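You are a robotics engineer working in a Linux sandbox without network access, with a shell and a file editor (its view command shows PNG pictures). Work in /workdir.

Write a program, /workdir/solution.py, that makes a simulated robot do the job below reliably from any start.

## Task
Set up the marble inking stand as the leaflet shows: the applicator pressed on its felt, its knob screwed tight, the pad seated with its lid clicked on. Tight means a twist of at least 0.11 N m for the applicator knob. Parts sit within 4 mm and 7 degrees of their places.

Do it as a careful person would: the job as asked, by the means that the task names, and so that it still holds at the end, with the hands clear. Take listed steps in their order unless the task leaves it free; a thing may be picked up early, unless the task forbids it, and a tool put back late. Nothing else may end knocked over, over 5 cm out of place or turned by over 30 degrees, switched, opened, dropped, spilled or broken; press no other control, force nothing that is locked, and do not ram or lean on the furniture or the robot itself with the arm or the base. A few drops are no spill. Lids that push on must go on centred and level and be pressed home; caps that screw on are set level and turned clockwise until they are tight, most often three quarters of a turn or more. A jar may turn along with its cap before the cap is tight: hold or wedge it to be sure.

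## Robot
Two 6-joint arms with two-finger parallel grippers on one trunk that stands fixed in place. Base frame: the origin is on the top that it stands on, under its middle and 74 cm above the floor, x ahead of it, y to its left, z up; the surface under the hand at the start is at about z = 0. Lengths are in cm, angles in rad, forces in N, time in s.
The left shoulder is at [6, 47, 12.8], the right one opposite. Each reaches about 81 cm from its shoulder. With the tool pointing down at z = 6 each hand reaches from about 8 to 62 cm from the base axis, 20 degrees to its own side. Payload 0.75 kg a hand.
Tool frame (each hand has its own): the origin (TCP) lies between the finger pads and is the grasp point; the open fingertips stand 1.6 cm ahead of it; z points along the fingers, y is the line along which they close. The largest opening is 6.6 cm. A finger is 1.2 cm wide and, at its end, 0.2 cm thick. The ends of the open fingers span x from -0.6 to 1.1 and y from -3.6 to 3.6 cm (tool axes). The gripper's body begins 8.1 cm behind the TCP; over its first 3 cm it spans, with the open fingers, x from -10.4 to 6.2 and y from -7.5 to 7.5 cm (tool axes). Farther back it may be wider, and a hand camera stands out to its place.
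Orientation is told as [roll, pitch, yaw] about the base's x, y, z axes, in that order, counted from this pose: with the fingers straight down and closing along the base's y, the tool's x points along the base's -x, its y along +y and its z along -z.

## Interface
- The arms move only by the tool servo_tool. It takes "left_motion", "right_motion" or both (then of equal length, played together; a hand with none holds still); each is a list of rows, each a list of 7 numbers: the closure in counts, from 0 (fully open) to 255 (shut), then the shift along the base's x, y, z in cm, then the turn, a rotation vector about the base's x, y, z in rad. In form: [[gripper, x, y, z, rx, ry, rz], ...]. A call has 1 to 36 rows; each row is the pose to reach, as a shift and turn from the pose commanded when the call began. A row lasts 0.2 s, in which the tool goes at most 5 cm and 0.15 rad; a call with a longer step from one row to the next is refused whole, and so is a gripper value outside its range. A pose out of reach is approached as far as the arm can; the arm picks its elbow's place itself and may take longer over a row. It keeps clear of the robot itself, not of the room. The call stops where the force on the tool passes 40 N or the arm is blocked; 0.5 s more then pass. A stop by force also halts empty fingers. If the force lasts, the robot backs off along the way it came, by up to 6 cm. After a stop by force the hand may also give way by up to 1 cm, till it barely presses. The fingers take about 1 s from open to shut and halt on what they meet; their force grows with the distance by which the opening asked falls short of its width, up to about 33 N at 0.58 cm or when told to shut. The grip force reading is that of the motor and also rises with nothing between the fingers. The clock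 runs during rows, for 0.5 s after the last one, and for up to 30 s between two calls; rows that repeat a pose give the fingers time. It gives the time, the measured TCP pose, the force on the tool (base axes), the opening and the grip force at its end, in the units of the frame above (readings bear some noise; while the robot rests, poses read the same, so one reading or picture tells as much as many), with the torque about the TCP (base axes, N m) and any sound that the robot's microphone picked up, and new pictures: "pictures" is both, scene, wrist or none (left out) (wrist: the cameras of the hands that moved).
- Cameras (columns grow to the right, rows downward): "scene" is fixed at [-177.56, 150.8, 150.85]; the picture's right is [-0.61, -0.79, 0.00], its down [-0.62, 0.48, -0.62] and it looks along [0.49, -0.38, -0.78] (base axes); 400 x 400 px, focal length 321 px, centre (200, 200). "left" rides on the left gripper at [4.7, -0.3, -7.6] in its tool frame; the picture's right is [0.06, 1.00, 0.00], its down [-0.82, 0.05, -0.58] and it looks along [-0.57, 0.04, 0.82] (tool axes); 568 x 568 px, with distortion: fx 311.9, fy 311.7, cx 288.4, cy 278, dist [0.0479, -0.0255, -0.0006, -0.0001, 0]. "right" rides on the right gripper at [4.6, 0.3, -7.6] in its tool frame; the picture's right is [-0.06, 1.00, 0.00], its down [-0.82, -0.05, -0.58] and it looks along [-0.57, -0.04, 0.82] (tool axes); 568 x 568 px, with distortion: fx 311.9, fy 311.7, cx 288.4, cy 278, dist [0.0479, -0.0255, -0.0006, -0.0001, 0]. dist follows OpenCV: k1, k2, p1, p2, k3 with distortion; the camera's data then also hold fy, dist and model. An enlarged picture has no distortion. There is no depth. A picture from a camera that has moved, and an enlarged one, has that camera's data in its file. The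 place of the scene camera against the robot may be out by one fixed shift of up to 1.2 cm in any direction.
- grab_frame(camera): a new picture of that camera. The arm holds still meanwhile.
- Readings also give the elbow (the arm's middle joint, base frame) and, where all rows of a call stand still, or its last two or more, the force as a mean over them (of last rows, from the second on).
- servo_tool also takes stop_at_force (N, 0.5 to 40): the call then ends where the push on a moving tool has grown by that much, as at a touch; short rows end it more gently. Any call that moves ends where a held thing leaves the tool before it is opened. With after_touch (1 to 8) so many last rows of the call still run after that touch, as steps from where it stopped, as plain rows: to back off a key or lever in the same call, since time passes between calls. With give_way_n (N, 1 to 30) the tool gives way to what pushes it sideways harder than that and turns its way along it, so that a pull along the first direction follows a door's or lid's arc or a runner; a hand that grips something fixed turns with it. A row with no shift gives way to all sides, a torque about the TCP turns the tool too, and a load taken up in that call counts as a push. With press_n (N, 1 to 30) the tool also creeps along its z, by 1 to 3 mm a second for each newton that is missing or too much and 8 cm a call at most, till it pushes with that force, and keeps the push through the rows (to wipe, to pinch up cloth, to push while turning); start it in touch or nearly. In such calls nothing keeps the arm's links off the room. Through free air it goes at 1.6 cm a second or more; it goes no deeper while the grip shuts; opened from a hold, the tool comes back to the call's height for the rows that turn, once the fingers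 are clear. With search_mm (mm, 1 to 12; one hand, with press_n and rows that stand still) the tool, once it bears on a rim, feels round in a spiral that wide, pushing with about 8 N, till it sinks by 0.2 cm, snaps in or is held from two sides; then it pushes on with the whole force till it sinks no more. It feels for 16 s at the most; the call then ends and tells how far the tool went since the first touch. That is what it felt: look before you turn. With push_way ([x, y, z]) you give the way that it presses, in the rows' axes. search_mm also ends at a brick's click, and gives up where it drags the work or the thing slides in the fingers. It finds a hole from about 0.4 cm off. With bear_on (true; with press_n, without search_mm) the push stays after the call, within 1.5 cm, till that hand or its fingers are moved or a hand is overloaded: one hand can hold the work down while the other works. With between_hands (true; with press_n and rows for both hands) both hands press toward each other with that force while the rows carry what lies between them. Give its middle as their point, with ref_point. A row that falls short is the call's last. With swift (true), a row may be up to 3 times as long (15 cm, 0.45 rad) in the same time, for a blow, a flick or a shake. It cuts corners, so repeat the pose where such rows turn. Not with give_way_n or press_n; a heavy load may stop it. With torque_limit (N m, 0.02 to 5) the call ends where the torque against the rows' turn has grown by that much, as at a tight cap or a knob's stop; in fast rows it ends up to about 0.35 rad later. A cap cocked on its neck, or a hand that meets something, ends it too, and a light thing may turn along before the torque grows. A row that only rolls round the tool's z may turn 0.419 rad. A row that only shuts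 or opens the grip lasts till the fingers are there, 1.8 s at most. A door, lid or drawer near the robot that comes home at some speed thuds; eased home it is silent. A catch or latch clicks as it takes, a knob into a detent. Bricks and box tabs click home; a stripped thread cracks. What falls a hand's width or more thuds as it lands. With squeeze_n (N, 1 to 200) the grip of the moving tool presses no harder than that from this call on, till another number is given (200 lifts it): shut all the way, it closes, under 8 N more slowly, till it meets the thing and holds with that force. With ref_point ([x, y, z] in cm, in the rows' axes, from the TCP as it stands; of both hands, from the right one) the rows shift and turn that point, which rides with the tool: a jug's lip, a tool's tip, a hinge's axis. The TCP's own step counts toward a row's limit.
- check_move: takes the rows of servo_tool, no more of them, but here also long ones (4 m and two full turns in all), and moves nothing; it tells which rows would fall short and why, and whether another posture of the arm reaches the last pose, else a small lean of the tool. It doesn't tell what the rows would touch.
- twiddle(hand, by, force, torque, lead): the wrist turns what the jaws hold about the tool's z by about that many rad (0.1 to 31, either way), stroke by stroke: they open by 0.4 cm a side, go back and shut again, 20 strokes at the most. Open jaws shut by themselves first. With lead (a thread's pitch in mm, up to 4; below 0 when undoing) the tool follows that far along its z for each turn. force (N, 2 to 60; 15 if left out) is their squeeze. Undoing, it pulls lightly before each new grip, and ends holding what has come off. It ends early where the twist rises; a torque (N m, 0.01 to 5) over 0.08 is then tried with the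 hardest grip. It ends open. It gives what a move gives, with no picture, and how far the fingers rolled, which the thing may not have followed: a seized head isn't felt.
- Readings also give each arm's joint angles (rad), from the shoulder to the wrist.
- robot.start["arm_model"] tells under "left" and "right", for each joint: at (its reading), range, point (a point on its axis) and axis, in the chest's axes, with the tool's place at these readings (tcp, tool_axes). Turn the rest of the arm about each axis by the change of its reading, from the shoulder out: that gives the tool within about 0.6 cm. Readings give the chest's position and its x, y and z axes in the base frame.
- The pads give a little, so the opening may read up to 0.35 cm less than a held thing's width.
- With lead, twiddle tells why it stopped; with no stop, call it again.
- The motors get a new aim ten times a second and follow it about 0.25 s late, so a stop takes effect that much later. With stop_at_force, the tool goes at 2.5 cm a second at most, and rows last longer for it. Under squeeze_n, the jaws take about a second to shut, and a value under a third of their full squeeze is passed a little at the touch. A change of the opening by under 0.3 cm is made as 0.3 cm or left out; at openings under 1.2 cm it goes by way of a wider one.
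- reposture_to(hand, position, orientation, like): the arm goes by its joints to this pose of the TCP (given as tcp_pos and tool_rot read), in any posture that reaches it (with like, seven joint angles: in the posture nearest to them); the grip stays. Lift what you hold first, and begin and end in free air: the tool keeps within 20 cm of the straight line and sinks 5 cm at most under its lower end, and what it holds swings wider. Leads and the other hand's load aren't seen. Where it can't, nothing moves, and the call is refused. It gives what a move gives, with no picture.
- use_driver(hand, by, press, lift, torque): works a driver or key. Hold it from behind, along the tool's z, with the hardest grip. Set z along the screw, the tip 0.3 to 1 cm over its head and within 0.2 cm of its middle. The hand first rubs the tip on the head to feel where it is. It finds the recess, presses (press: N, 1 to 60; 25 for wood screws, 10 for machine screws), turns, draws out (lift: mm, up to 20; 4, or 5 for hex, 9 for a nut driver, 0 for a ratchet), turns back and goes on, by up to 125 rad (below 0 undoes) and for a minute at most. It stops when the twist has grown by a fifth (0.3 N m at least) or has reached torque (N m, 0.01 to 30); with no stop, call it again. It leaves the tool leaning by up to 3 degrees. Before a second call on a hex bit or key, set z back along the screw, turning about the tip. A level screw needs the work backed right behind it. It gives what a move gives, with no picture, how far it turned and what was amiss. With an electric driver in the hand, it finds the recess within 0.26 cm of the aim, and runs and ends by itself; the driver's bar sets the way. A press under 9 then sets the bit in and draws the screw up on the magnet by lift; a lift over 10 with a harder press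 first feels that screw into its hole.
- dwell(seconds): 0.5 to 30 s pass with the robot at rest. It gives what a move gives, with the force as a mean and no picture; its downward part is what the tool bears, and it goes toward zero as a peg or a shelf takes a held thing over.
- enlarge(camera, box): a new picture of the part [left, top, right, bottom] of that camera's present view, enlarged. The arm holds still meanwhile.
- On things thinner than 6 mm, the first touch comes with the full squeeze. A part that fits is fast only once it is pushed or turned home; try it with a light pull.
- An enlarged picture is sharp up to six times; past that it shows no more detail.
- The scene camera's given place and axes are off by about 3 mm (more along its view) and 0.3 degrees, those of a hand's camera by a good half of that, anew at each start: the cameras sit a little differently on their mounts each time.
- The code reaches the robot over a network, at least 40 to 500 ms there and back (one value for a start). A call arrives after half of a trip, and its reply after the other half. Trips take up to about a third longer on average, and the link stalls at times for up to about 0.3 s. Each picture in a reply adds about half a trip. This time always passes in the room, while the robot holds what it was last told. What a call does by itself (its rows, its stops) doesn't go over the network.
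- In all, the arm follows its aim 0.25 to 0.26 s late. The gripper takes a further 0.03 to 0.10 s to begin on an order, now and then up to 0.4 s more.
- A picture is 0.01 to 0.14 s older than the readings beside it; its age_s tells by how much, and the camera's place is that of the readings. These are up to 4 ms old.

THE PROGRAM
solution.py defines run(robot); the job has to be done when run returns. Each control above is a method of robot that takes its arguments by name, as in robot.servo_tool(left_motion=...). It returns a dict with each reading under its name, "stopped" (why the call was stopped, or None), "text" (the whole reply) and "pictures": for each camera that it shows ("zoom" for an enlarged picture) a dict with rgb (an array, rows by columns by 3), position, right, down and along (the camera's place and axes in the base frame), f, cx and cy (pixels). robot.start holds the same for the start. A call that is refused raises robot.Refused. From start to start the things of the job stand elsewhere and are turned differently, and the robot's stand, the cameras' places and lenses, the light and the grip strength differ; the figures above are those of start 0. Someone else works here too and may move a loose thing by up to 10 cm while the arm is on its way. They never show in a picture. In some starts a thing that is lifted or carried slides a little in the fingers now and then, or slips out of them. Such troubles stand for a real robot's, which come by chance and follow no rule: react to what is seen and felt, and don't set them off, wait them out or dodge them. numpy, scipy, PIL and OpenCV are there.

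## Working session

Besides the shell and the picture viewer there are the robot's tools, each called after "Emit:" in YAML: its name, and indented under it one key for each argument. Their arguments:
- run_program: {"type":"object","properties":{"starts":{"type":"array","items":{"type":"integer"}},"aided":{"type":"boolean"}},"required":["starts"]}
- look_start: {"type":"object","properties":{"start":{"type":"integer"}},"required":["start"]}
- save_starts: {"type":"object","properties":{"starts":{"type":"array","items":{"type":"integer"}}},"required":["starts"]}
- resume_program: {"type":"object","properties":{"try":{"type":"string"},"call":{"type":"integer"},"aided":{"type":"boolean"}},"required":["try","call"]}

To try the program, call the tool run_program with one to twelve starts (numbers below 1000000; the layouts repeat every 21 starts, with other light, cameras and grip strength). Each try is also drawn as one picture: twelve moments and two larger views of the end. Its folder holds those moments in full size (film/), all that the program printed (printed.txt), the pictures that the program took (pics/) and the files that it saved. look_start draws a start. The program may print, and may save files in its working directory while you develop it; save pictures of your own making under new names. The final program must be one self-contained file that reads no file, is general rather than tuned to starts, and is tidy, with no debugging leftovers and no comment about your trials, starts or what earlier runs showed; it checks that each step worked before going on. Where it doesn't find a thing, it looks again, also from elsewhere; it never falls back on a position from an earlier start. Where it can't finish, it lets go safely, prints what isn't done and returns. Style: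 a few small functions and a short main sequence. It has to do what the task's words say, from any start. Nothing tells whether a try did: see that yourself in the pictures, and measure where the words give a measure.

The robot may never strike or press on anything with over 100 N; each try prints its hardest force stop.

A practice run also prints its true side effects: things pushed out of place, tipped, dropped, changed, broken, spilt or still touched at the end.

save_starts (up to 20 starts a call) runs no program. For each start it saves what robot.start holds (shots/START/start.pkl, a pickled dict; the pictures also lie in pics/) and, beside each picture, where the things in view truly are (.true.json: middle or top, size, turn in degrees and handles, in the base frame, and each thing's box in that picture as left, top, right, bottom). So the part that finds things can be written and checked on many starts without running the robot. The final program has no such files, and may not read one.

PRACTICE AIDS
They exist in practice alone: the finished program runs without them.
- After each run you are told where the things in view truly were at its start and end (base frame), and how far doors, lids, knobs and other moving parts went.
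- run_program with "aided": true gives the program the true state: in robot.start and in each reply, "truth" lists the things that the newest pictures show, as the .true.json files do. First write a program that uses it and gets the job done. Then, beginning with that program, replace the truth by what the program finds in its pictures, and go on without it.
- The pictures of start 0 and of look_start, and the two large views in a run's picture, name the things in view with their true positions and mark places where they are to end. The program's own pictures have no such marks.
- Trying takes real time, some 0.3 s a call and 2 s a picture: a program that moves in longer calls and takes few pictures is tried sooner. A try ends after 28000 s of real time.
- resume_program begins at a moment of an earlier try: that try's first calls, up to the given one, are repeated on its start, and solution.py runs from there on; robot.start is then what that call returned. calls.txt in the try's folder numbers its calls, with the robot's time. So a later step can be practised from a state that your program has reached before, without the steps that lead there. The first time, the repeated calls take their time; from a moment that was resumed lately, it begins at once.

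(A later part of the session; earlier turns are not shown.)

```bash
cd /workdir && cat src/30_vision.py src/40_arm.py
```

```text
# ---------------------------------------------------------------- seeing

def camera_pose(shot):
    pose = shift(*shot["position"])
    pose[:3, :3] = Rotation.from_matrix(np.array([shot["right"], shot["down"], shot["along"]]).T).as_matrix()
    return pose


class Picture:
    """An undistorted hand picture, the poses of its tool and camera, and the pixels that the fingers hide."""

    def __init__(self, shot, tool, camera, width, table):
        self.lens = np.array([[shot["f"], 0, shot["cx"]], [0, shot.get("fy", shot["f"]), shot["cy"]], [0, 0, 1]])
        size = shot["rgb"].shape[1::-1]
        maps = cv2.initUndistortRectifyMap(self.lens, np.array(shot.get("dist", [0.0] * 5)), None, self.lens,
                                           size, cv2.CV_32FC1)
        self.rgb = cv2.remap(shot["rgb"], *maps, cv2.INTER_CUBIC, borderMode=cv2.BORDER_REPLICATE)
        self.smooth = cv2.GaussianBlur(self.rgb.astype(np.float32), (0, 0), 0.7) + 20
        self.log = np.log(self.smooth)
        self.tool, self.camera = tool, camera
        self.border = (np.minimum(*maps) < 2) | (maps[0] > size[0] - 3) | (maps[1] > size[1] - 3)
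        self.hidden = self.border | self.mask([self.finger_outline(width, side) for side in (-1, 1)], 4)
        warm = self.log[~self.hidden & (self.log[..., 0] - self.log[..., 2] > 0.3)]
        self.table = np.median(warm, axis=0) if table is None else table

    def pixels(self, points):
        seen = (points - self.camera[:3, 3]) @ self.camera[:3, :3] @ self.lens.T
        return seen[..., :2] / np.maximum(seen[..., 2:], 0.3)

    def finger_outline(self, width, side):
        near, far, outer, inner = self.pixels(place(self.tool, finger(width, side)))
        return np.array([outer, near, far, far + 9 * (inner - far), outer + [side * 900, 900], outer + [side * 900, -20]])

    def mask(self, polygons, margin):
        mask = np.zeros(self.rgb.shape[:2], np.uint8)
        for polygon in polygons:
            cv2.fillPoly(mask, [np.round(polygon).astype(np.int32)], 1)
        return cv2.dilate(mask, np.ones((2 * margin + 1,) * 2, np.uint8)) > 0

    def hull(self, points):
        return cv2.convexHull(self.pixels(points).astype(np.float32))[:, 0]

    def inside(self, points):
        """Log colours, less the table's, of the pixels in view within the outline of some points."""
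        return self.log[self.mask([self.hull(points)], 0) & ~self.hidden] - self.table

    def covered(self, things, margin=4):
        return self.mask([self.hull(place(pose, piece)) for shape, pose in things for piece in shape.pieces], margin)


def lookup(image, pixels, outside=0):
    pixels = pixels.astype(np.float32)
    flat = pixels.reshape(len(pixels), -1, 2)
    values = cv2.remap(image, flat[..., 0], flat[..., 1], cv2.INTER_LINEAR, borderValue=(outside,) * 3)
    return values.reshape(pixels.shape[:-1] + image.shape[2:])


def outline(picture, shape, pose):
    """Points (own frame) along a shape's outline and marks, with outward pixel normals and tones."""
    hulls = [picture.hull(place(pose, piece)) for piece in shape.pieces + shape.veils]
    found = []
    for index, (cloud, tone) in enumerate([(piece, shape.tone) for piece in shape.pieces] + shape.marks):
        pixels = picture.pixels(place(pose, cloud))
        ring = cv2.convexHull(pixels.astype(np.float32), returnPoints=False)[:, 0]
        sides = pixels[np.roll(ring, -1)] - pixels[ring]
        lengths = np.linalg.norm(sides, axis=1)
        ends = np.cumsum(lengths)
        along = np.arange(1, ends[-1], max(2.5, ends[-1] / 110))
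        k = np.searchsorted(ends, along)
        back = ((ends[k] - along) / lengths[k])[:, None]
        points = cloud[ring[k]] * back + cloud[np.roll(ring, -1)[k]] * (1 - back)
        normals = sides[k][:, ::-1] * [1, -1] / lengths[k, None]
        keep = np.ones(len(points), bool)
        for other, hull in enumerate(hulls):
            if other != index < len(hulls) or shape.pieces[other][:, 2].max() > cloud[:, 2].max():
                probes = picture.pixels(place(pose, points)) + normals
                keep &= [cv2.pointPolygonTest(hull, tuple(p), False) < 0 for p in probes]
        found.append((points[keep], normals[keep], np.tile(tone, (keep.sum(), 1))))
    return [np.vstack(column) for column in zip(*found)]


def edge_profiles(picture, pixels, normals, tones, hidden, reach):
    """How sharply the tone falls outward, at each half pixel within reach of the expected edge."""
    steps = np.arange(-reach - 1, reach + 1.1, 0.5)
    lines = pixels[:, None] + steps[:, None] * normals[:, None]
    beside = normals[:, None, ::-1] * [1, -1]
    level = sum(lookup(picture.smooth, lines + k * beside, outside=20) for k in (-2, -1, 0, 1, 2))
    fall = ((level[:, :-4] - level[:, 4:]) / maximum_filter1d(level, 17, axis=1)[:, 2:-2] @ tones[:, :, None])[..., 0]
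    fall = np.maximum(fall, -fall * (tones == EITHER).all(axis=1, keepdims=True))
    blind = lookup(hidden, lines, outside=1) > 0
    return fall * ~(blind[:, :-4] | blind[:, 4:]), ~blind[:, 2:-2]


def search(profiles, slopes, centre, spread):
    """The pose step, drawn about centre, that puts the outline on the strongest edges."""
    random = np.random.default_rng(0)
    rows, middle = np.arange(len(profiles)), profiles.shape[1] // 2
    profiles = profiles / (profiles.max(axis=1, keepdims=True) + 0.08)
    mean, scatter = np.zeros(6), np.diag(spread ** 2)
    for blur in middle / 14 * 0.68 ** np.arange(7):
        soft = cv2.dilate(profiles, np.ones((1, 2 * round(blur) + 1), np.uint8))
        soft = np.pad(cv2.GaussianBlur(soft, (0, 0), blur + 0.5, sigmaY=0.01), ((0, 0), (1, 1)))
        steps = random.multivariate_normal(mean, scatter, 1500)
        columns = np.clip(np.round(2 * steps @ slopes.T).astype(int) + middle + 1, 0, 2 * middle + 2)
        score = soft[rows, columns].mean(axis=1) - 0.004 * (((steps - centre) / spread) ** 2).sum(axis=1)
        best = steps[np.argsort(score)[-40:]]
        mean, scatter = best.mean(axis=0), 1.5 * np.cov(best.T)
    return best[-1]


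def nearest_edges(profiles):
    """Distance to each profile's main peak, favouring near ones, and that peak's height."""
    steps = (np.arange(profiles.shape[1]) - profiles.shape[1] // 2) / 2
    k = 1 + np.argmax((profiles * np.exp(-0.5 * (steps / (0.8 * steps[-1])) ** 2))[:, 1:-1], axis=1)
    low, top, high = (profiles[np.arange(len(k)), k + d] for d in (-1, 0, 1))
    return steps[k] + np.clip(0.25 * (low - high) / np.minimum(low - 2 * top + high, -1e-6), -1, 1), top


@dataclass
class Fit:
    pose: np.ndarray
    support: float = 0.0
    shown: float = 0.0


def fit(picture, shape, guess, spread, behind=()):
    """Fit a shape's pose to the picture's edges; spread is the guess's uncertainty in the shape's own axes."""
    spread = np.array(spread, float)
    hidden = (picture.hidden | picture.covered(behind)).astype(np.float32)
    pose = guess
    for wide, reach in ((1, 40), (0.4, 14), (0, 4), (0, 3), (0, 3), (0, 3)):
        points, normals, tones = outline(picture, shape, pose)
        pixels = picture.pixels(place(pose, points))
        slopes = np.stack([((picture.pixels(place(pose @ offset(1e-4 * axis), points)) - pixels) * normals).sum(axis=1)
                           for axis in np.eye(6)], axis=1) / 1e-4
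        pull = as_step(between(pose, guess))
        if wide:
            reach = int(np.clip(3 * wide * np.linalg.norm(slopes * spread, axis=1).mean(), 5, reach))
        profiles, clear = edge_profiles(picture, pixels, normals, tones, hidden, reach)
        shown = clear[:, 2 * reach - 3:2 * reach + 4].all(axis=1)
        if shown.sum() < 15:
            return Fit(guess)
        if wide:
            pose = pose @ offset(search(profiles[shown], slopes[shown], pull, spread))
            continue
        misses, heights = nearest_edges(profiles)
        step = np.zeros(6)
        for _ in range(5):
            weights = shown * np.minimum(heights / 0.1, 1) ** 2 / (1 + ((misses - slopes @ step) / 0.7) ** 2) ** 2
            step = np.linalg.solve(slopes.T * weights @ slopes + np.diag(spread ** -2),
                                   slopes.T @ (weights * misses) + pull / spread ** 2)
        pose = pose @ offset(step)
    return Fit(pose, ((np.abs(misses) < 1.2) & (heights > 0.05))[shown].mean(), shown.mean())


CELL, TURNS = 0.35, 36


def plan_edges(shape):
    """Points on the rectangles that a shape shows from above: x, y, outward direction (in steps) and tone."""
    rectangles = [(shape.size[0] + 0.2, shape.size[1] + 0.2, 0, shape.tone)]
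    rectangles += [(*np.ptp(cloud, axis=0)[:2], cloud[:, 0].mean(), tone) for cloud, tone in shape.marks
                   if tone not in (STEEL, EITHER)]
    for length, width, x, tone in rectangles:
        for quarter, (out, across) in enumerate([(length, width), (width, length)] * 2):
            for along in np.linspace(-0.4, 0.4, max(3, round(across / 1.1))):
                point = complex(out / 2, along * across) * 1j ** quarter + x
                yield point, quarter * TURNS // 4, tone


def spot(picture, shape, grid, allowed):
    """Score and flat pose of the best match of a shape's rectangles on a level grid of points."""
    pixels = picture.pixels(grid)
    view = lookup(cv2.GaussianBlur(picture.log, (0, 0), 0.6), pixels) - picture.table
    blind = cv2.dilate(lookup(picture.hidden.astype(np.float32), pixels, 1), np.ones((5, 5), np.uint8)) > 0
    edges, margin = list(plan_edges(shape)), 32
    directions = np.exp(2j * np.pi * np.arange(TURNS) / TURNS)
    falls = {}
    for tone in {tone for _, _, tone in edges}:
        level = view @ np.float32(tone)
        dx, dy = np.gradient(cv2.GaussianBlur(np.maximum(level, 0) if tone == shape.tone else level, (0, 0), 1))
        steep = np.hypot(dx, dy) + 1e-6
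        for k, way in enumerate(directions):
            fall = np.maximum(-(dx * way.real + dy * way.imag) / steep, 0) ** 3 * steep / (steep + 0.025) * ~blind
            fall = cv2.dilate(fall.astype(np.float32), np.ones((3, 3), np.uint8))
            falls[tone, k] = np.pad(np.where(blind, 0.3, fall), margin)
    scores = np.zeros((TURNS, *blind.shape), np.float32)
    for (k, way), (point, outward, tone) in product(enumerate(directions), edges):
        i, j = margin + round((point * way).real / CELL), margin + round((point * way).imag / CELL)
        scores[k] += falls[tone, (k + outward) % TURNS][i:i + blind.shape[0], j:j + blind.shape[1]] / len(edges)
    scores = gaussian_filter(scores, (0.7, 1, 1), mode="wrap") * allowed
    k, i, j = np.unravel_index(scores.argmax(), scores.shape)
    return float(scores[k, i, j]), shift(*grid[i, j]) @ turn(z=2 * math.pi * k / TURNS)


def level_grid(middle, reach):
    xs, ys = (np.arange(m - r, m + r, CELL) for m, r in zip(middle, reach))
    return np.stack(np.meshgrid(xs, ys, [middle[2]], indexing="ij"), axis=-1)[:, :, 0]


def fills(picture, shape, pose):
    """Whether the inside of a part's fitted outline has the tone that it should."""
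    core, tone = shape.marks[0] if shape is LID else (np.vstack(shape.pieces), shape.tone)
    colours = picture.inside(place(pose, (core + core.mean(axis=0)) / 2))
    return colours.size and np.median(colours @ tone) > (-0.3 if shape is LID else 0.05)


def right_end_up(picture, pose):
    """Whether a standing knob shows the dark dot of its hole just if the pose has it on its head."""
    on_its_head = pose[2, 2] < 0
    colours = picture.inside(place(pose, turned((0.75, 0 if on_its_head else KNOB_TOP))))
    return colours.size and on_its_head == (np.ptp(np.percentile(colours[:, 0], [5, 50])) > 0.55)


def find(picture, shape, near, reach, avoid=()):
    """Fits of a shape within reach of a point, away from the points to avoid; steep poses are tried last."""
    loose = (0.5, 0.5, 1.0, 0.2, 0.2, 0.1)
    spread = (0.5, 0.5, 1.0, 0.07, 0.07, 0.1) if shape in (STAND, FELT) else loose
    starts = [np.eye(4), HALF_TURN] if shape in (STAND, LID) else [np.eye(4)]
    if shape is KNOB:
        spread = (1.0, 0.5, 0.5, 0.15, 0.15, 1e-3)
        starts = [ON_ITS_SIDE, HALF_TURN @ ON_ITS_SIDE, np.eye(4), ON_ITS_HEAD]
    flats = []
    for height in (0.3, 1.8, 3.3):
        grid = level_grid((*near[:2], height), (reach + shape.size[0] / 2 + 1,) * 2)
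        allowed = np.linalg.norm(grid[..., :2] - near[:2], axis=-1) < reach
        for point in avoid:
            allowed &= np.linalg.norm(grid[..., :2] - point[:2], axis=-1) > 3.5
        score, flat = spot(picture, shape, grid, allowed)
        top = shape.size[2] * (1 if shape in (STAND, LID) else 0.5)
        flats += [flat @ shift(z=-top) @ start for start in starts if score > 0.4]
    fits = [fit(picture, shape, flat, spread) for flat in flats]
    if shape not in (STAND, KNOB) and best_fit(fits).support < 0.8:
        fits += [fit(picture, shape, flat @ turn(*tilt), loose) for flat in flats
                 for tilt in ((0.6, 0), (-0.6, 0), (0, 0.35), (0, -0.35))]
    for seen in fits:
        if shape is KNOB and lean(seen.pose) < 0.6:
            seen.support -= 0.1    # the head of a lying knob looks much like a standing knob
    return fits


def best_fit(fits):
    return max(fits, key=lambda seen: seen.support * seen.shown, default=Fit(np.eye(4)))


def refit(picture, shape, guess, spread, behind=()):
    """Fit about a guess; if that is poor, also about guesses moved across the view."""
    fits = [fit(picture, shape, guess, spread, behind)]
    if fits[0].support < 0.75:
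        steps = [picture.camera[:3, :2] @ step for step in product((-1.5, 0, 1.5), repeat=2) if any(step)]
        fits += [fit(picture, shape, shift(*step) @ guess, np.maximum(spread, (0.5, 0.5, 0.5, 0, 0, 0)), behind)
                 for step in steps]
    return best_fit(fits)


# ---------------------------------------------------------------- the arms

LEFT, RIGHT = 1, -1
UPPER_ARM, FOREARM, WRIST, CRANK, STRETCH = 30.59, 30.0, 20.0, 0.1974, 59.8
JOINT_RANGE = np.array([[-3.05, -1.815, 0.035, -3.05, 0.15, -3.05], [3.05, 1.22, 3.107, 3.05, 2.2, 3.05]])

# Balls (x, y, z, radius in the tool frame) that cover the hand and its open fingers.
HAND_BODY = np.array([[-8, 0, -12.5, 3.2], [4.7, 0, -7.8, 1.9], [0, 6, -9.5, 2.2], [0, -6, -9.5, 2.2],
                      [0, 0, -15, 4.5], [0, 0, -22, 4.5]])
FINGERS = np.array([[x, side * y, z, radius] for side in (-1, 1)
                    for x, y, z, radius in [(0.4, 2.6, 0.3, 0.8), (0.2, 3.3, -1.8, 1.5), (0, 3.9, -4.5, 2.3)]])
HAND = np.vstack([HAND_BODY, FINGERS])
FINGERTIP, WIDEST = shift(0.42, 0, 1.58), 6.6
CLEAR_HEIGHT, SWOOP, TOUCH = 13.5, 4.5, 5


def shoulder(side):
    return np.array([6.0, 47.0 * side, 12.8])


def tool_pose(side, joints):
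    """Forward kinematics; joints are swing, shoulder, elbow, and the wrist's roll, bend and roll."""
    swing, lift, elbow, roll, bend, spin = joints
    return (shift(*shoulder(side)) @ turn(z=swing) @ turn(y=lift + CRANK) @ shift(z=UPPER_ARM) @ turn(y=elbow - CRANK)
            @ shift(z=FOREARM) @ turn(z=roll) @ turn(y=bend) @ turn(z=spin) @ shift(z=WRIST))


def joints_for(side, pose):
    x, y, z = place(pose, [0, 0, -WRIST]) - shoulder(side)
    span = np.clip(math.hypot(x, y, z), 5, STRETCH)
    slope, swing = math.atan2(math.hypot(x, y), z), math.atan2(y, x)
    upper = slope - math.acos((UPPER_ARM ** 2 + span ** 2 - FOREARM ** 2) / (2 * UPPER_ARM * span))
    fore = slope + math.acos((FOREARM ** 2 + span ** 2 - UPPER_ARM ** 2) / (2 * FOREARM * span))
    wrist = Rotation.from_matrix(between(turn(z=swing) @ turn(y=fore), pose)[:3, :3]).as_euler("ZYZ")
    return np.array([swing, upper - CRANK, fore - upper + CRANK, *wrist])


def within_reach(side, pose):
    return tool_pose(side, np.clip(joints_for(side, pose), *JOINT_RANGE))


def clearance(side, pose):
    """Room to spare in cm from the joints' ends, the table, the robot's trunk and shoulder, and the room's sides."""
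    joints = joints_for(side, pose)
    centres, radii = place(pose, HAND[:, :3]), HAND[:, 3]
    elbow_y = shoulder(side)[1] + UPPER_ARM * math.sin(joints[1] + CRANK) * math.sin(joints[0])
    spare = [15 * min((joints - JOINT_RANGE[0]).min(), (JOINT_RANGE[1] - joints).min()), 6 * (joints[4] - 0.15),
             STRETCH + 0.7 - np.linalg.norm(place(pose, [0, 0, -WRIST]) - shoulder(side)),
             56 - abs(elbow_y), 58 - (abs(centres[:, 1]) + radii).max(), (centres[:, 2] - radii)[:len(HAND_BODY)].min() - 0.7]
    for x, y, top, radius in [(0, 0, 9, 5), (0, 0, 200, 3), (6, 47 * side, 8.3, 11.7), (6, 47 * side, 24, 5.5)]:
        sideways, above = np.hypot(centres[:, 0] - x, centres[:, 1] - y) - radius, centres[:, 2] - top
        outside = np.hypot(np.maximum(sideways, 0), np.maximum(above, 0))
        spare.append((outside + np.minimum(np.maximum(sideways, above), 0) - radii).min())
    return min(spare)


def gap_to(shape, pose, tool):
    """Distance from the hand and its fingers to the box round a thing."""
    centres, points = place(between(pose, tool), HAND[:, :3]), shape.points
    return (np.linalg.norm(centres - np.clip(centres, points.min(axis=0), points.max(axis=0)), axis=1) - HAND[:, 3]).min()


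def joint_path(side, start, end):
    a, b = joints_for(side, start), joints_for(side, end)
    count = math.ceil(max(np.abs(b - a).sum() / 0.13, np.abs(b - a)[:3].sum() / 0.07, 1))
    return [tool_pose(side, joints) for joints in np.linspace(a, b, count + 1)[1:]]


def straight_path(start, end, step):
    move = end[:3, 3] - start[:3, 3]
    twist = as_step(between(start, end))[3:]
    count = math.ceil(max(np.linalg.norm(move) / step, np.linalg.norm(twist) / 0.12, 1))
    return [shift(*move * part) @ start @ turn(*twist * part) for part in np.linspace(0, 1, count + 1)[1:]]


class Trouble(Exception):
    """A step went wrong and has to be tried again."""


class Lost(Trouble):
    """A thing is not where it was last seen."""


class Hand:
    """One arm with its gripper and camera. Its poses are those that the arm reads, good only near each other."""

    def __init__(self, robot, side):
        self.robot, self.side, self.name = robot, side, "left" if side == LEFT else "right"
        self.reading, self.closure, self.sounds = robot.start, 0, ""
        self.aim, self.rest = self.pose, shift(24, 30 * side, 22) @ DOWN
        self.mount = self.nominal_mount = between(self.pose, camera_pose(robot.start["pictures"][self.name]))
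        self.table = self.stand = self.load = self.grasp = self.held = self.pinched = None

    @property
    def pose(self):
        pose = shift(*self.reading[self.name + "_tcp_pos"])
        pose[:3, :3] = Rotation.from_euler("xyz", self.reading[self.name + "_tool_rot"]).as_matrix()
        return pose @ DOWN

    @property
    def width(self):
        return self.reading[self.name + "_gripper_width"]

    @property
    def push(self):
        return self.reading[self.name + "_wrist_force"][2]

    @property
    def twist(self):
        return -self.pose[:3, 2] @ self.reading[self.name + "_moment"]

    def motion(self, poses):
        return {self.name + "_motion": [[self.closure, *(pose[:3, 3] - self.aim[:3, 3]).round(4).tolist(),
                                         *as_step(pose @ np.linalg.inv(self.aim))[3:].round(5).tolist()] for pose in poses]}

    def reaches(self, pose):
        return "fall short" not in self.robot.check_move(**self.motion([pose]))["text"]

    def follow(self, poses, **options):
        """Command the poses row by row. A stop is trouble, unless it was asked for by a torque limit."""
        if min(clearance(self.side, pose) for pose in poses) < min(-1.5, clearance(self.side, self.aim)) - 1:
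            raise Trouble(f"the {self.name} arm has no room there")
        for first in range(0, len(poses), 36):
            goal = self.command(poses[first:first + 36], **options)
            if self.reading["stopped"] and "torque_limit" in options:
                return
            if self.reading["stopped"]:
                raise Trouble(f"the {self.name} arm was stopped: {self.reading['stopped']}")
            if len(straight_path(self.aim, goal, 2.5)) > 1:
                self.command(straight_path(self.aim, self.rest, 1.5)[:3])
                raise Trouble(f"the {self.name} arm fell short")

    def command(self, poses, **options):
        rows = [within_reach(self.side, pose) for pose in poses]
        self.reading = self.robot.servo_tool(**self.motion(rows), pictures="none", **options)
        self.sounds += str(self.reading.get("heard") or "")
        self.aim = self.pose if self.reading["stopped"] or "out of reach" in self.reading["text"] else rows[-1]
        return rows[-1]

    def move(self, *poses, step=1.5):
        self.follow([row for a, b in zip((self.aim, *poses), poses) for row in straight_path(a, b, step)] + [poses[-1]])

    def travel(self, pose, height=CLEAR_HEIGHT):
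        """Swing to a pose at a safe height, by way of the rest pose if the direct way is tight."""
        start, end = (shift(z=max(0, height - tool[2, 3])) @ tool for tool in (self.aim, pose))
        rest = joints_for(self.side, self.rest)[:5]
        detour = [start, *(tool_pose(self.side, [*rest, joints_for(self.side, tool)[5]]) for tool in (start, end)), end]
        ways = [[row for a, b in zip(stops, stops[1:]) for row in joint_path(self.side, a, b)]
                for stops in ([start, end], detour)]
        way = max(ways, key=lambda rows: min(1, *(clearance(self.side, row) for row in rows)))
        self.follow(straight_path(self.aim, start, 2) + [shift(z=max(0, height - row[2, 3])) @ row for row in way]
                    + straight_path(end, pose, 2) + [pose])

    def swoop(self, pose, back=UP):
        """Come to a pose from well back, so that the joints' friction holds them the same way each time.

        Most of what the tool then misses by is taken off later commands, unless it has touched something.
        """
        start = shift(*SWOOP * back) @ pose
        self.follow(straight_path(self.aim, start, 1.5) + [start] + straight_path(start, pose, 0.6) + [pose])
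        if self.push < TOUCH:
            self.aim = self.aim @ offset(0.7 * as_step(between(self.aim, self.pose)))

    def ease_off(self):
        """Take back the command until the tool no longer leans on anything."""
        for _ in range(14):
            if self.push > TOUCH - 1:
                self.move(shift(z=0.25) @ self.aim)
                self.aim = self.pose

    def grip(self, width, **options):
        self.closure = round(255 * (1 - min(width / WIDEST, 1)))
        self.follow([self.aim] * 3, **options)

    def pinch(self, width, squeeze=200):
        """Shut the fingers on something of a known width."""
        self.pinched = width
        self.grip(0, squeeze_n=squeeze)
        if not self.holds:
            raise Lost("the fingers missed")

    @property
    def holds(self):
        return self.closure == 255 and abs(self.width - self.pinched) < 0.55

    def release(self):
        self.ease_off()
        self.load = None
        self.grip(self.width + 1.5, squeeze_n=200)
        self.move(self.aim @ shift(z=-7), step=1.0)
        self.grip(WIDEST)

    def look(self):
        shot = self.robot.grab_frame(camera=self.name)["pictures"][self.name]
        tool = camera_pose(shot) @ np.linalg.inv(self.nominal_mount)
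        return Picture(shot, tool, tool @ self.mount, self.width, self.table)

    def calibrate(self):
        """Learn the table's colour, and from the open fingers where the camera really sits."""
        picture = self.look()
        picture.hidden = picture.border
        fingers = Shape("fingers", DARK, (), [finger(self.width, side) for side in (-1, 1)])
        seen = fit(picture, fingers, picture.tool, (0.2, 0.2, 0.2, 0.002, 0.002, 0.002))
        self.mount, self.table = between(seen.pose, picture.camera), picture.table
```

```bash
cd /workdir && cat src/50_find.py src/60_handle.py
```

```text
# ---------------------------------------------------------------- finding things

SURVEY_VIEWS, SURVEY_HEIGHT = [(27, 25), (10, 25)], 32


class Bench:
    """The two hands, where each thing was last seen, and the parts that sit on the stand (in its frame)."""

    def __init__(self, robot):
        self.hands = [Hand(robot, LEFT), Hand(robot, RIGHT)]
        self.known, self.seated, self.view = {}, {}, None
        self.troubles, self.random = 0, np.random.default_rng(0)

    def on_stand(self, stand):
        return [(shape, stand @ pose) for shape, pose in self.seated.items() if shape is not FELT]

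    def rank(self, options, merit):
        """The options, best first; after trouble near-best ones get a turn too, so that a retry differs."""
        return sorted(options, key=lambda option: -merit(option) - 0.3 * min(self.troubles, 3) * self.random.random())


def survey(bench):
    """Look over the whole table with both hands and note roughly where the loose things lie."""
    pictures = []
    for hand in bench.hands:
        for x, y in SURVEY_VIEWS + min(bench.troubles, 1) * bench.random.uniform(-4, 3, (2, 2)):
            hand.travel(shift(x, y * hand.side, SURVEY_HEIGHT) @ turn(y=0.2) @ DOWN)
            if hand.table is None:
                hand.calibrate()
            pictures.append(hand.look())
        hand.travel(hand.rest)
    grid = level_grid((12, 0, 1.7), (28, 52))
    allowed = (np.hypot(grid[..., 0], grid[..., 1]) > 8) & (np.hypot(grid[..., 0] - 6, abs(grid[..., 1]) - 47) > 10.5)
    for shape in (STAND, LID, PAD, BLOCK, FELT, KNOB):
        if shape not in bench.seated:
            score, flat = max((spot(picture, shape, grid, allowed) for picture in pictures), key=lambda found: found[0])
            bench.known[shape] = shift(z=-1.5) @ flat
            allowed &= (abs(place(np.linalg.inv(flat), grid)[..., :2]) > np.array(shape.size[:2]) / 2 + 1.2).any(axis=-1)


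def reach_ahead(tool):
    """How far the hand comes toward the foot of the leaflet, which leans away from the robot."""
    return (place(tool, HAND_BODY[:, :3]) @ [1, 0, -0.4] + HAND_BODY[:, 3]).max()


def comfort(hand, *tools):
    """How well tool poses suit the arm: room to spare first, then a hand that stays near and little wrist roll."""
    room = min(clearance(hand.side, tool) for tool in tools)
    ahead = max(reach_ahead(tool) for tool in tools)
    return 2 * min(room, 2) - 0.5 * max(0, ahead - 28) - 0.1 * abs(joints_for(hand.side, tools[0])[5])


def suitability(bench, hand, tool):
    """Comfort at a working pose and on the way in, less a penalty for crowding the stand and the parts on it."""
    way = [tool, tool @ shift(z=-3.5), tool @ shift(z=-7)]
    gaps = [gap_to(shape, pose, near) - 0.7 for shape, pose in bench.on_stand(hand.stand) for near in way]
    return comfort(hand, *way) + 5 * min(0, gap_to(STAND, hand.stand, tool), *gaps)


def middle(shape, pose):
    return place(pose, [0, 0, KNOB_MIDDLE if shape is KNOB else 0])


def doubt(shape, cm):
    """The spread of a pose that is known to about so many cm."""
    return np.array([1, 1, 1, 0.2, 0.2, 1e-3 if shape is KNOB else 0.15]) * cm


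def look_over(bench, hand, point, headings, height):
    views = [shift(*point[:2], 1) @ turn(z=angle) @ turn(roll, pitch) @ DOWN @ shift(1.5, 0, -height)
             for angle, pitch, roll in product(headings, (0, 0.3, -0.3), (0, 0.3, -0.3))]
    hand.travel(bench.rank(views, lambda view: comfort(hand, view) - 3 * lean(view @ DOWN))[0])
    return hand.look()


def study_stand(bench, hand):
    """Find the stand from right above it, as this hand reads it."""
    pose = bench.known[STAND]
    for _ in range(3):
        picture = bench.view = look_over(bench, hand, pose[:3, 3], heading(pose) + np.array([0.5, -0.5]) * math.pi, 14)
        found = best_fit(find(picture, STAND, pose[:3, 3], 12)).pose
        guesses = [guess for guess in (pose, found, found @ HALF_TURN) if guess[:3, 0] @ pose[:3, 0] > 0 or not bench.seated]
        seen = best_fit(fit(picture, STAND, guess, (0.5, 0.5, 0.5, 0.05, 0.05, 0.05), bench.on_stand(guess))
                        for guess in guesses)
        if seen.support < 0.7:
            break
        pose = hand.stand = bench.known[STAND] = seen.pose
        if np.linalg.norm(between(picture.tool, pose)[:2, 3] - [-1.5, 0]) < 3:
            return
    raise Lost("the stand is not to be seen")


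def track_stand(bench, hand, picture, cm=0.3, also_behind=()):
    """Renew the stand's pose from a picture that shows part of it."""
    behind = bench.on_stand(hand.stand) + list(also_behind)
    seen = refit(picture, STAND, hand.stand, np.array([1, 1, 1, 0.04, 0.04, 0.06]) * cm, behind)
    if seen.support < 0.6:
        raise Trouble("the stand is not where it was")
    hand.stand = bench.known[STAND] = seen.pose


def over_stand(hand, shape, pose):
    return (abs(middle(shape, between(hand.stand, pose))[:2]) < np.array(STAND.size[:2]) / 2 - 1).all()


def plausible(hand, picture, shape, pose):
    """Whether a fitted part has its own looks and does not sink into the stand or the table."""
    if shape is KNOB and abs(pose[2, 2]) > 0.8 and not right_end_up(picture, pose):
        return False
    floor = POCKET_FLOOR - 0.7 if over_stand(hand, shape, pose) and shape.tone != WOOD else -3
    return place(between(hand.stand, pose), shape.points)[:, 2].min() > floor and fills(picture, shape, pose)


def locate(bench, hand, shape):
    """Find a part from right above it: where it was last seen, round about there, or else on the stand."""
    pose, elsewhere = bench.known[shape], [hand.stand]
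    pockets = place(hand.stand, [[SMALL_POCKET, 0, 0], [LARGE_POCKET, 0, 0]])
    for _ in range(5):
        point, seen = middle(shape, pose), Fit(pose)
        headings = np.arange(8) * math.pi / 4 if shape is KNOB else heading(pose) + np.array([0, math.pi])
        picture = look_over(bench, hand, point, headings, 12)
        for reach, avoid in ((4, ()), (13, pockets), (13, ())):
            if seen.support < 0.75:
                fits = find(picture, shape, point, reach, avoid)
                seen = best_fit([seen] + [found for found in fits if plausible(hand, picture, shape, found.pose)])
        if seen.support > 0.55:
            pose = bench.known[shape] = seen.pose
            if seen.shown > 0.85 and np.linalg.norm((middle(shape, pose) - point)[:2]) < 2.5:
                return pose
        elif elsewhere:
            pose = elsewhere.pop()
        else:
            break
    raise Lost(f"the {shape.name} is not to be found")


# ---------------------------------------------------------------- taking

@dataclass
class Handling:
    """How a part is held and put in; lengths in cm."""
    seat: np.ndarray    # its place in the stand's frame
    tips: float         # height of the fingertips over its underside
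    rim: float          # height over the seat at which it can first catch on something
    play: float         # how closely it has to be lined up
    asides: list        # steps (tool axes) that show it against a plain background over its seat
    squeeze: float = 200
    press: tuple = ()


HANDLING = {
    FELT: Handling(shift(SMALL_POCKET, 0, POCKET_FLOOR), -0.1, 0.65, 0.08, [], squeeze=10),
    BLOCK: Handling(shift(SMALL_POCKET, 0, POCKET_FLOOR + 0.3), 0.8, 0.4, 0.055, [(0.8, 0)], press=(30, 30)),
    KNOB: Handling(shift(SMALL_POCKET, 0, POCKET_FLOOR + 0.3 + BLOCK_TOP), 1.65, 0.3, 0.06, [(0, 5), (0, -5)]),
    PAD: Handling(shift(LARGE_POCKET, 0, POCKET_FLOOR), 0.85, 0.65, 0.055, [(1.0, 0)]),
    LID: Handling(shift(LARGE_POCKET, 0, POCKET_FLOOR + PAD_SHOULDER), 0.45, 0.65, 0.06, [(1.2, 0)], press=(18, 28)),
}


def flat_grasps(shape):
    """Tool poses in a flat part's frame.

    The felt may also be taken near an end, or by its ends; a block under its knob so that the camera sees past that.
    """
    spots = [(0, -0.4)] + (shape is FELT) * [(0, 1.8), (0, -1.8), (0.5, 0), (0.5, 1), (0.5, -1)]
    pitches = (-0.15, -0.3, -0.45) if shape.veils else (0, 0.15, -0.15, 0.3, -0.3, 0.45, -0.45)
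    return [turn(z=(across + flip) * math.pi) @ shift(along, 0, HANDLING[shape].tips) @ turn(y=pitch) @ DOWN
            @ np.linalg.inv(FINGERTIP) for (across, along), flip, pitch in product(spots, (0, 1), pitches)]


def width_of(shape, grasp):
    return np.ptp(shape.points @ grasp[:3, 1])


def grasp_merit(bench, hand, shape, pose, grasp):
    """A good grasp suits the arm, is upright and central, and keeps both fingertips high."""
    tool, width = pose @ grasp, width_of(shape, grasp)
    tips = place(tool @ FINGERTIP, [[0, side * (width / 2 + 0.6), 0] for side in (-1, 1)])
    return (suitability(bench, hand, tool) + 0.5 * min(0, clearance(hand.side, tool @ shift(z=-7 - SWOOP)))
            - 3 * lean(tool @ DOWN) + 4 * tips[:, 2].min() - 0.4 * (width + np.linalg.norm((grasp @ FINGERTIP)[:2, 3])))


def seize(bench, hand, shape, pose, grasps, later_merit=lambda grasp: 0):
    """Close in on a part while watching it, and grip it."""
    for grasp in bench.rank(grasps, lambda option: grasp_merit(bench, hand, shape, pose, option) + later_merit(option))[:6]:
        hand.travel(pose @ grasp @ shift(z=-7 - SWOOP))
        if hand.reaches(pose @ grasp):
            break
    for back, cm in ((7, 0.7), (3.5, 0.4), (0.7, 0.2), (0.7, 0.2), (0.7, 0.2)):
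        if back == 3.5:
            hand.grip(width_of(shape, grasp) + 2)
        hand.swoop(pose @ grasp @ shift(z=-back), -(pose @ grasp)[:3, 2])
        picture = hand.look()
        seen = refit(picture, shape, pose, doubt(shape, cm))
        if seen.support < (0.45 if fills(picture, shape, seen.pose) else 0.8):
            raise Trouble(f"the {shape.name} has moved")
        pose = bench.known[shape] = seen.pose
        miss = between(pose @ grasp, picture.tool)[:3, 3]
        if back < 1 and abs(miss[:2]).max() < 0.15:
            break
    hand.move(hand.aim @ shift(z=-miss[2]), step=0.3)
    hand.ease_off()
    hand.pinch(width_of(shape, grasp), HANDLING[shape].squeeze)
    hand.load, hand.grasp, hand.held = shape, grasp, between(hand.pose, pose)


def lift(hand):
    hand.move(shift(z=4) @ hand.aim)
    check_hold(hand, 0.3)


def check_hold(hand, cm):
    """See how the part now sits in the fingers: they keep it centred and square, but it can slide and pitch."""
    shape, picture = hand.load, hand.look()
    guess = picture.tool @ offset(as_step(hand.held @ hand.grasp) * [1, 0, 1, 0, 1, 0]) @ np.linalg.inv(hand.grasp)
    across = abs(hand.grasp[:3, 1])
    freedom = np.r_[1 - 0.8 * across, 0.3 + 0.7 * across]
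    seen = fit(picture, shape, guess, doubt(shape, cm) * freedom)
    if seen.support < 0.65:
        seen = best_fit([seen, fit(picture, shape, guess, doubt(shape, 0.8) * freedom)])
    if seen.support < 0.45 or not hand.holds:
        raise Trouble(f"the {shape.name} has slipped in the fingers")
    hand.held = between(picture.tool, seen.pose)


# ---------------------------------------------------------------- placing

HOVER, BOARD_TOP, HEADROOM = 0.25, 0.8, 3.0
DETOURS = [np.zeros(2)] + [far * turn(z=k * math.pi / 4)[:2, 0] for far in (5, 10) for k in range(8)]


def tool_at(hand, goal):
    """The tool pose that brings the held part to a pose in the stand's frame."""
    return hand.stand @ goal @ np.linalg.inv(hand.held)


def obstacles(bench, hand):
    """Upright cylinders (x, y, top, radius) round the boards and the things on the table."""
    loose = [(shape, shift(z=BOARD_TOP) @ pose) for shape, pose in bench.known.items()
             if shape not in (STAND, hand.load, *bench.seated)]
    clouds = [place(pose, shape.points) for shape, pose in [(STAND, hand.stand), *bench.on_stand(hand.stand), *loose]]
    return np.array([[0, 0, BOARD_TOP, 100]] + [
        [*cloud.mean(axis=0)[:2], cloud[:, 2].max(), np.linalg.norm((cloud - cloud.mean(axis=0))[:, :2], axis=1).max()]
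        for cloud in clouds])


def skim(hand, way, things):
    """The way at the least heights at which the hand and its load clear the things, rising in good time."""
    balls = np.vstack([HAND, np.pad(place(hand.held, hand.load.points[::7]), ((0, 0), (0, 1)))])
    centres, spots = np.array([place(tool, balls[:, :3]) for tool in way])[:, :, None], np.array(way)[:, :3, 3]
    near = np.linalg.norm(centres[..., :2] - things[:, :2], axis=-1) < balls[:, 3:] + things[:, 3] + 1.5
    rises = np.where(near, things[:, 2] + HEADROOM + balls[:, 3:] - centres[..., 2], -np.inf).max(axis=(1, 2))
    heights = (spots[:, 2] + rises - cdist(spots[:, :2], spots[:, :2])).max(axis=1)
    return [shift(z=height - tool[2, 3]) @ tool for height, tool in zip(heights, way)]


def carry(bench, hand, end):
    """Carry the held part low, round other things rather than over them, so that a slip does no harm."""
    direct, things = [hand.aim, *joint_path(hand.side, hand.aim, end)], obstacles(bench, hand)
    bulges = np.sin(np.linspace(0, math.pi, len(direct)))
    ways = [(skim(hand, [shift(*bulge * detour) @ tool for bulge, tool in zip(bulges, direct)], things), detour)
            for detour in DETOURS]
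    way, _ = max(ways, key=lambda option: comfort(hand, *option[0][::2]) - np.array(option[0])[:, 2, 3].mean()
                 - 0.08 * np.linalg.norm(option[1]))
    hand.move(*way, end, step=2.5)


def miss_of(bench, hand, goal, cm=0.3):
    """Look at the stand and tell by how much the held part misses a pose in its frame."""
    picture = hand.look()
    track_stand(bench, hand, picture, cm, [(hand.load, picture.tool @ hand.held)])
    return as_step(between(hand.stand @ goal, picture.tool @ hand.held))


def hover_height(hand):
    """How high over its seat the held part, and the fingertips beside it, are just clear of the rim."""
    tips = place(between(hand.held, FINGERTIP), list(product((-0.5, 0.5), (-2, 2), [0])))
    return HANDLING[hand.load].rim + HOVER - min(0, tips[:, 2].min())


def line_up(bench, hand, seat, slack):
    """Let the held part hover just over its seat; tells whether it is closely enough in line to go in."""
    shape, how = hand.load, HANDLING[hand.load]
    above = shift(z=SWOOP + 1) @ tool_at(hand, seat)
    if how.asides:
        hand.move(above, max((above @ shift(*step) for step in how.asides), key=lambda tool: comfort(hand, tool)))
        check_hold(hand, 0.2)
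    for attempt, extra in enumerate((1.5, 0, 0, 0, 0, 0)):
        hover = shift(z=hover_height(hand) + extra) @ seat
        hand.swoop(tool_at(hand, hover), hand.stand[:3, 2])
        miss = miss_of(bench, hand, hover, 0.5 if extra else 0.3)
        sideways = abs(miss[:2]) + (shape is not KNOB) * abs(miss[5]) * np.array(shape.size[1::-1]) / 2
        if not extra and sideways.max() < how.play + slack + 0.005 * attempt and abs(miss[2]) < HOVER:
            return True
    return False


def insert(bench, hand, seat, depth):
    """Lower the held part into its seat until it stands no higher than depth over it.

    The felt is let drop the last bit. The knob gets a twist to and fro that helps it onto the stud, and only one
    go, since it may bring the block up with it.
    """
    carry(bench, hand, shift(z=SWOOP + 1) @ tool_at(hand, seat))
    slack = 0
    for _ in range(6):
        if not line_up(bench, hand, seat, slack):
            slack += 0.02
        elif hand.load is FELT:
            return
        else:
            hand.move(shift(*-(hover_height(hand) + 0.2) * hand.stand[:3, 2]) @ hand.aim, step=0.4)
            if hand.load is KNOB:
                hand.move(hand.aim @ turn(z=0.6), shift(z=-0.1) @ hand.aim)
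            if miss_of(bench, hand, seat)[2] < depth:
                return
            if hand.load is KNOB:
                break
    raise Trouble(f"the {hand.load.name} would not go in")


def press(bench, hand, shape):
    """Press a part home: the block with a firm push, the lid until it clicks."""
    for force in HANDLING[shape].press:
        hand.follow([hand.aim] * 25, press_n=force)
        clicked = any(sound in either.sounds for either in bench.hands for sound in ("snap", "click"))
        if clicked if shape is LID else hand.push > 0.9 * force:
            return
    if HANDLING[shape].press:
        raise Trouble(f"the {shape.name} did not go home")


def seats(shape):
    return [HANDLING[shape].seat @ flip for flip in (np.eye(4), HALF_TURN)]


def seat_taken(bench, hand, picture, shape):
    """The seat in which the picture shows a flat part to sit, or None if it matches better lying on the rim."""
    cover = [(KNOB, hand.stand @ bench.seated.get(KNOB, HANDLING[KNOB].seat))] * (shape is not FELT)
    nudges = [shift(), shift(0.7, 0, 0.3), shift(-0.7, 0, 0.3), shift(0, 0.7, 0.3), shift(0, -0.7, 0.3)]
    seat, seen = max(((seat, fit(picture, shape, hand.stand @ nudge @ seat, doubt(shape, 0.3), cover))
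                      for seat, nudge in product(seats(shape)[:2 if shape is LID else 1], nudges)),
                     key=lambda option: option[1].support)
    miss = as_step(between(hand.stand @ seat, seen.pose))
    square = np.linalg.norm(miss[:2]) < 0.3 and -0.8 < miss[2] < 0.5 and np.linalg.norm(miss[3:]) < 0.11
    return seat if square and seen.support > 0.6 and fills(picture, shape, seen.pose) else None


def inspect(bench, hand, shape):
    """See that a flat part sits in its seat now that the hand has let go."""
    picture, seat = hand.look(), HANDLING[shape].seat
    bench.known[shape] = hand.stand @ seat
    track_stand(bench, hand, picture, also_behind=[(shape, hand.stand @ seat)] * (shape is not FELT))
    if seat_taken(bench, hand, picture, shape) is None:
        raise Trouble(f"the {shape.name} does not sit in its place")
    bench.seated[shape] = seat


def fit_flat(bench, hand, shape):
    """Felt, block, pad or lid: take it, put it in with the camera over the stand's near end, press, let go."""

    def seat_merit(seat, grasp):
        tool = hand.stand @ seat @ grasp
        return suitability(bench, hand, tool) + np.sign(seat[0, 3]) * (seat @ grasp)[0, 0]

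    bench.seated.pop(shape, None)
    last_seen_there = bench.troubles and over_stand(hand, shape, bench.known[shape])
    seat = seat_taken(bench, hand, bench.view, shape) if last_seen_there else None
    if seat is None:
        seize(bench, hand, shape, locate(bench, hand, shape), flat_grasps(shape),
              lambda grasp: max(seat_merit(seat, grasp) for seat in seats(shape)))
        lift(hand)
        seat = max(seats(shape), key=lambda option: seat_merit(option, np.linalg.inv(hand.held)))
        insert(bench, hand, seat, 0.7 if shape is LID else 0.25)
    elif shape is not FELT:
        seize(bench, hand, shape, hand.stand @ seat, flat_grasps(shape))
    if hand.load:
        press(bench, hand, shape)
        hand.release()
    inspect(bench, hand, shape)
```

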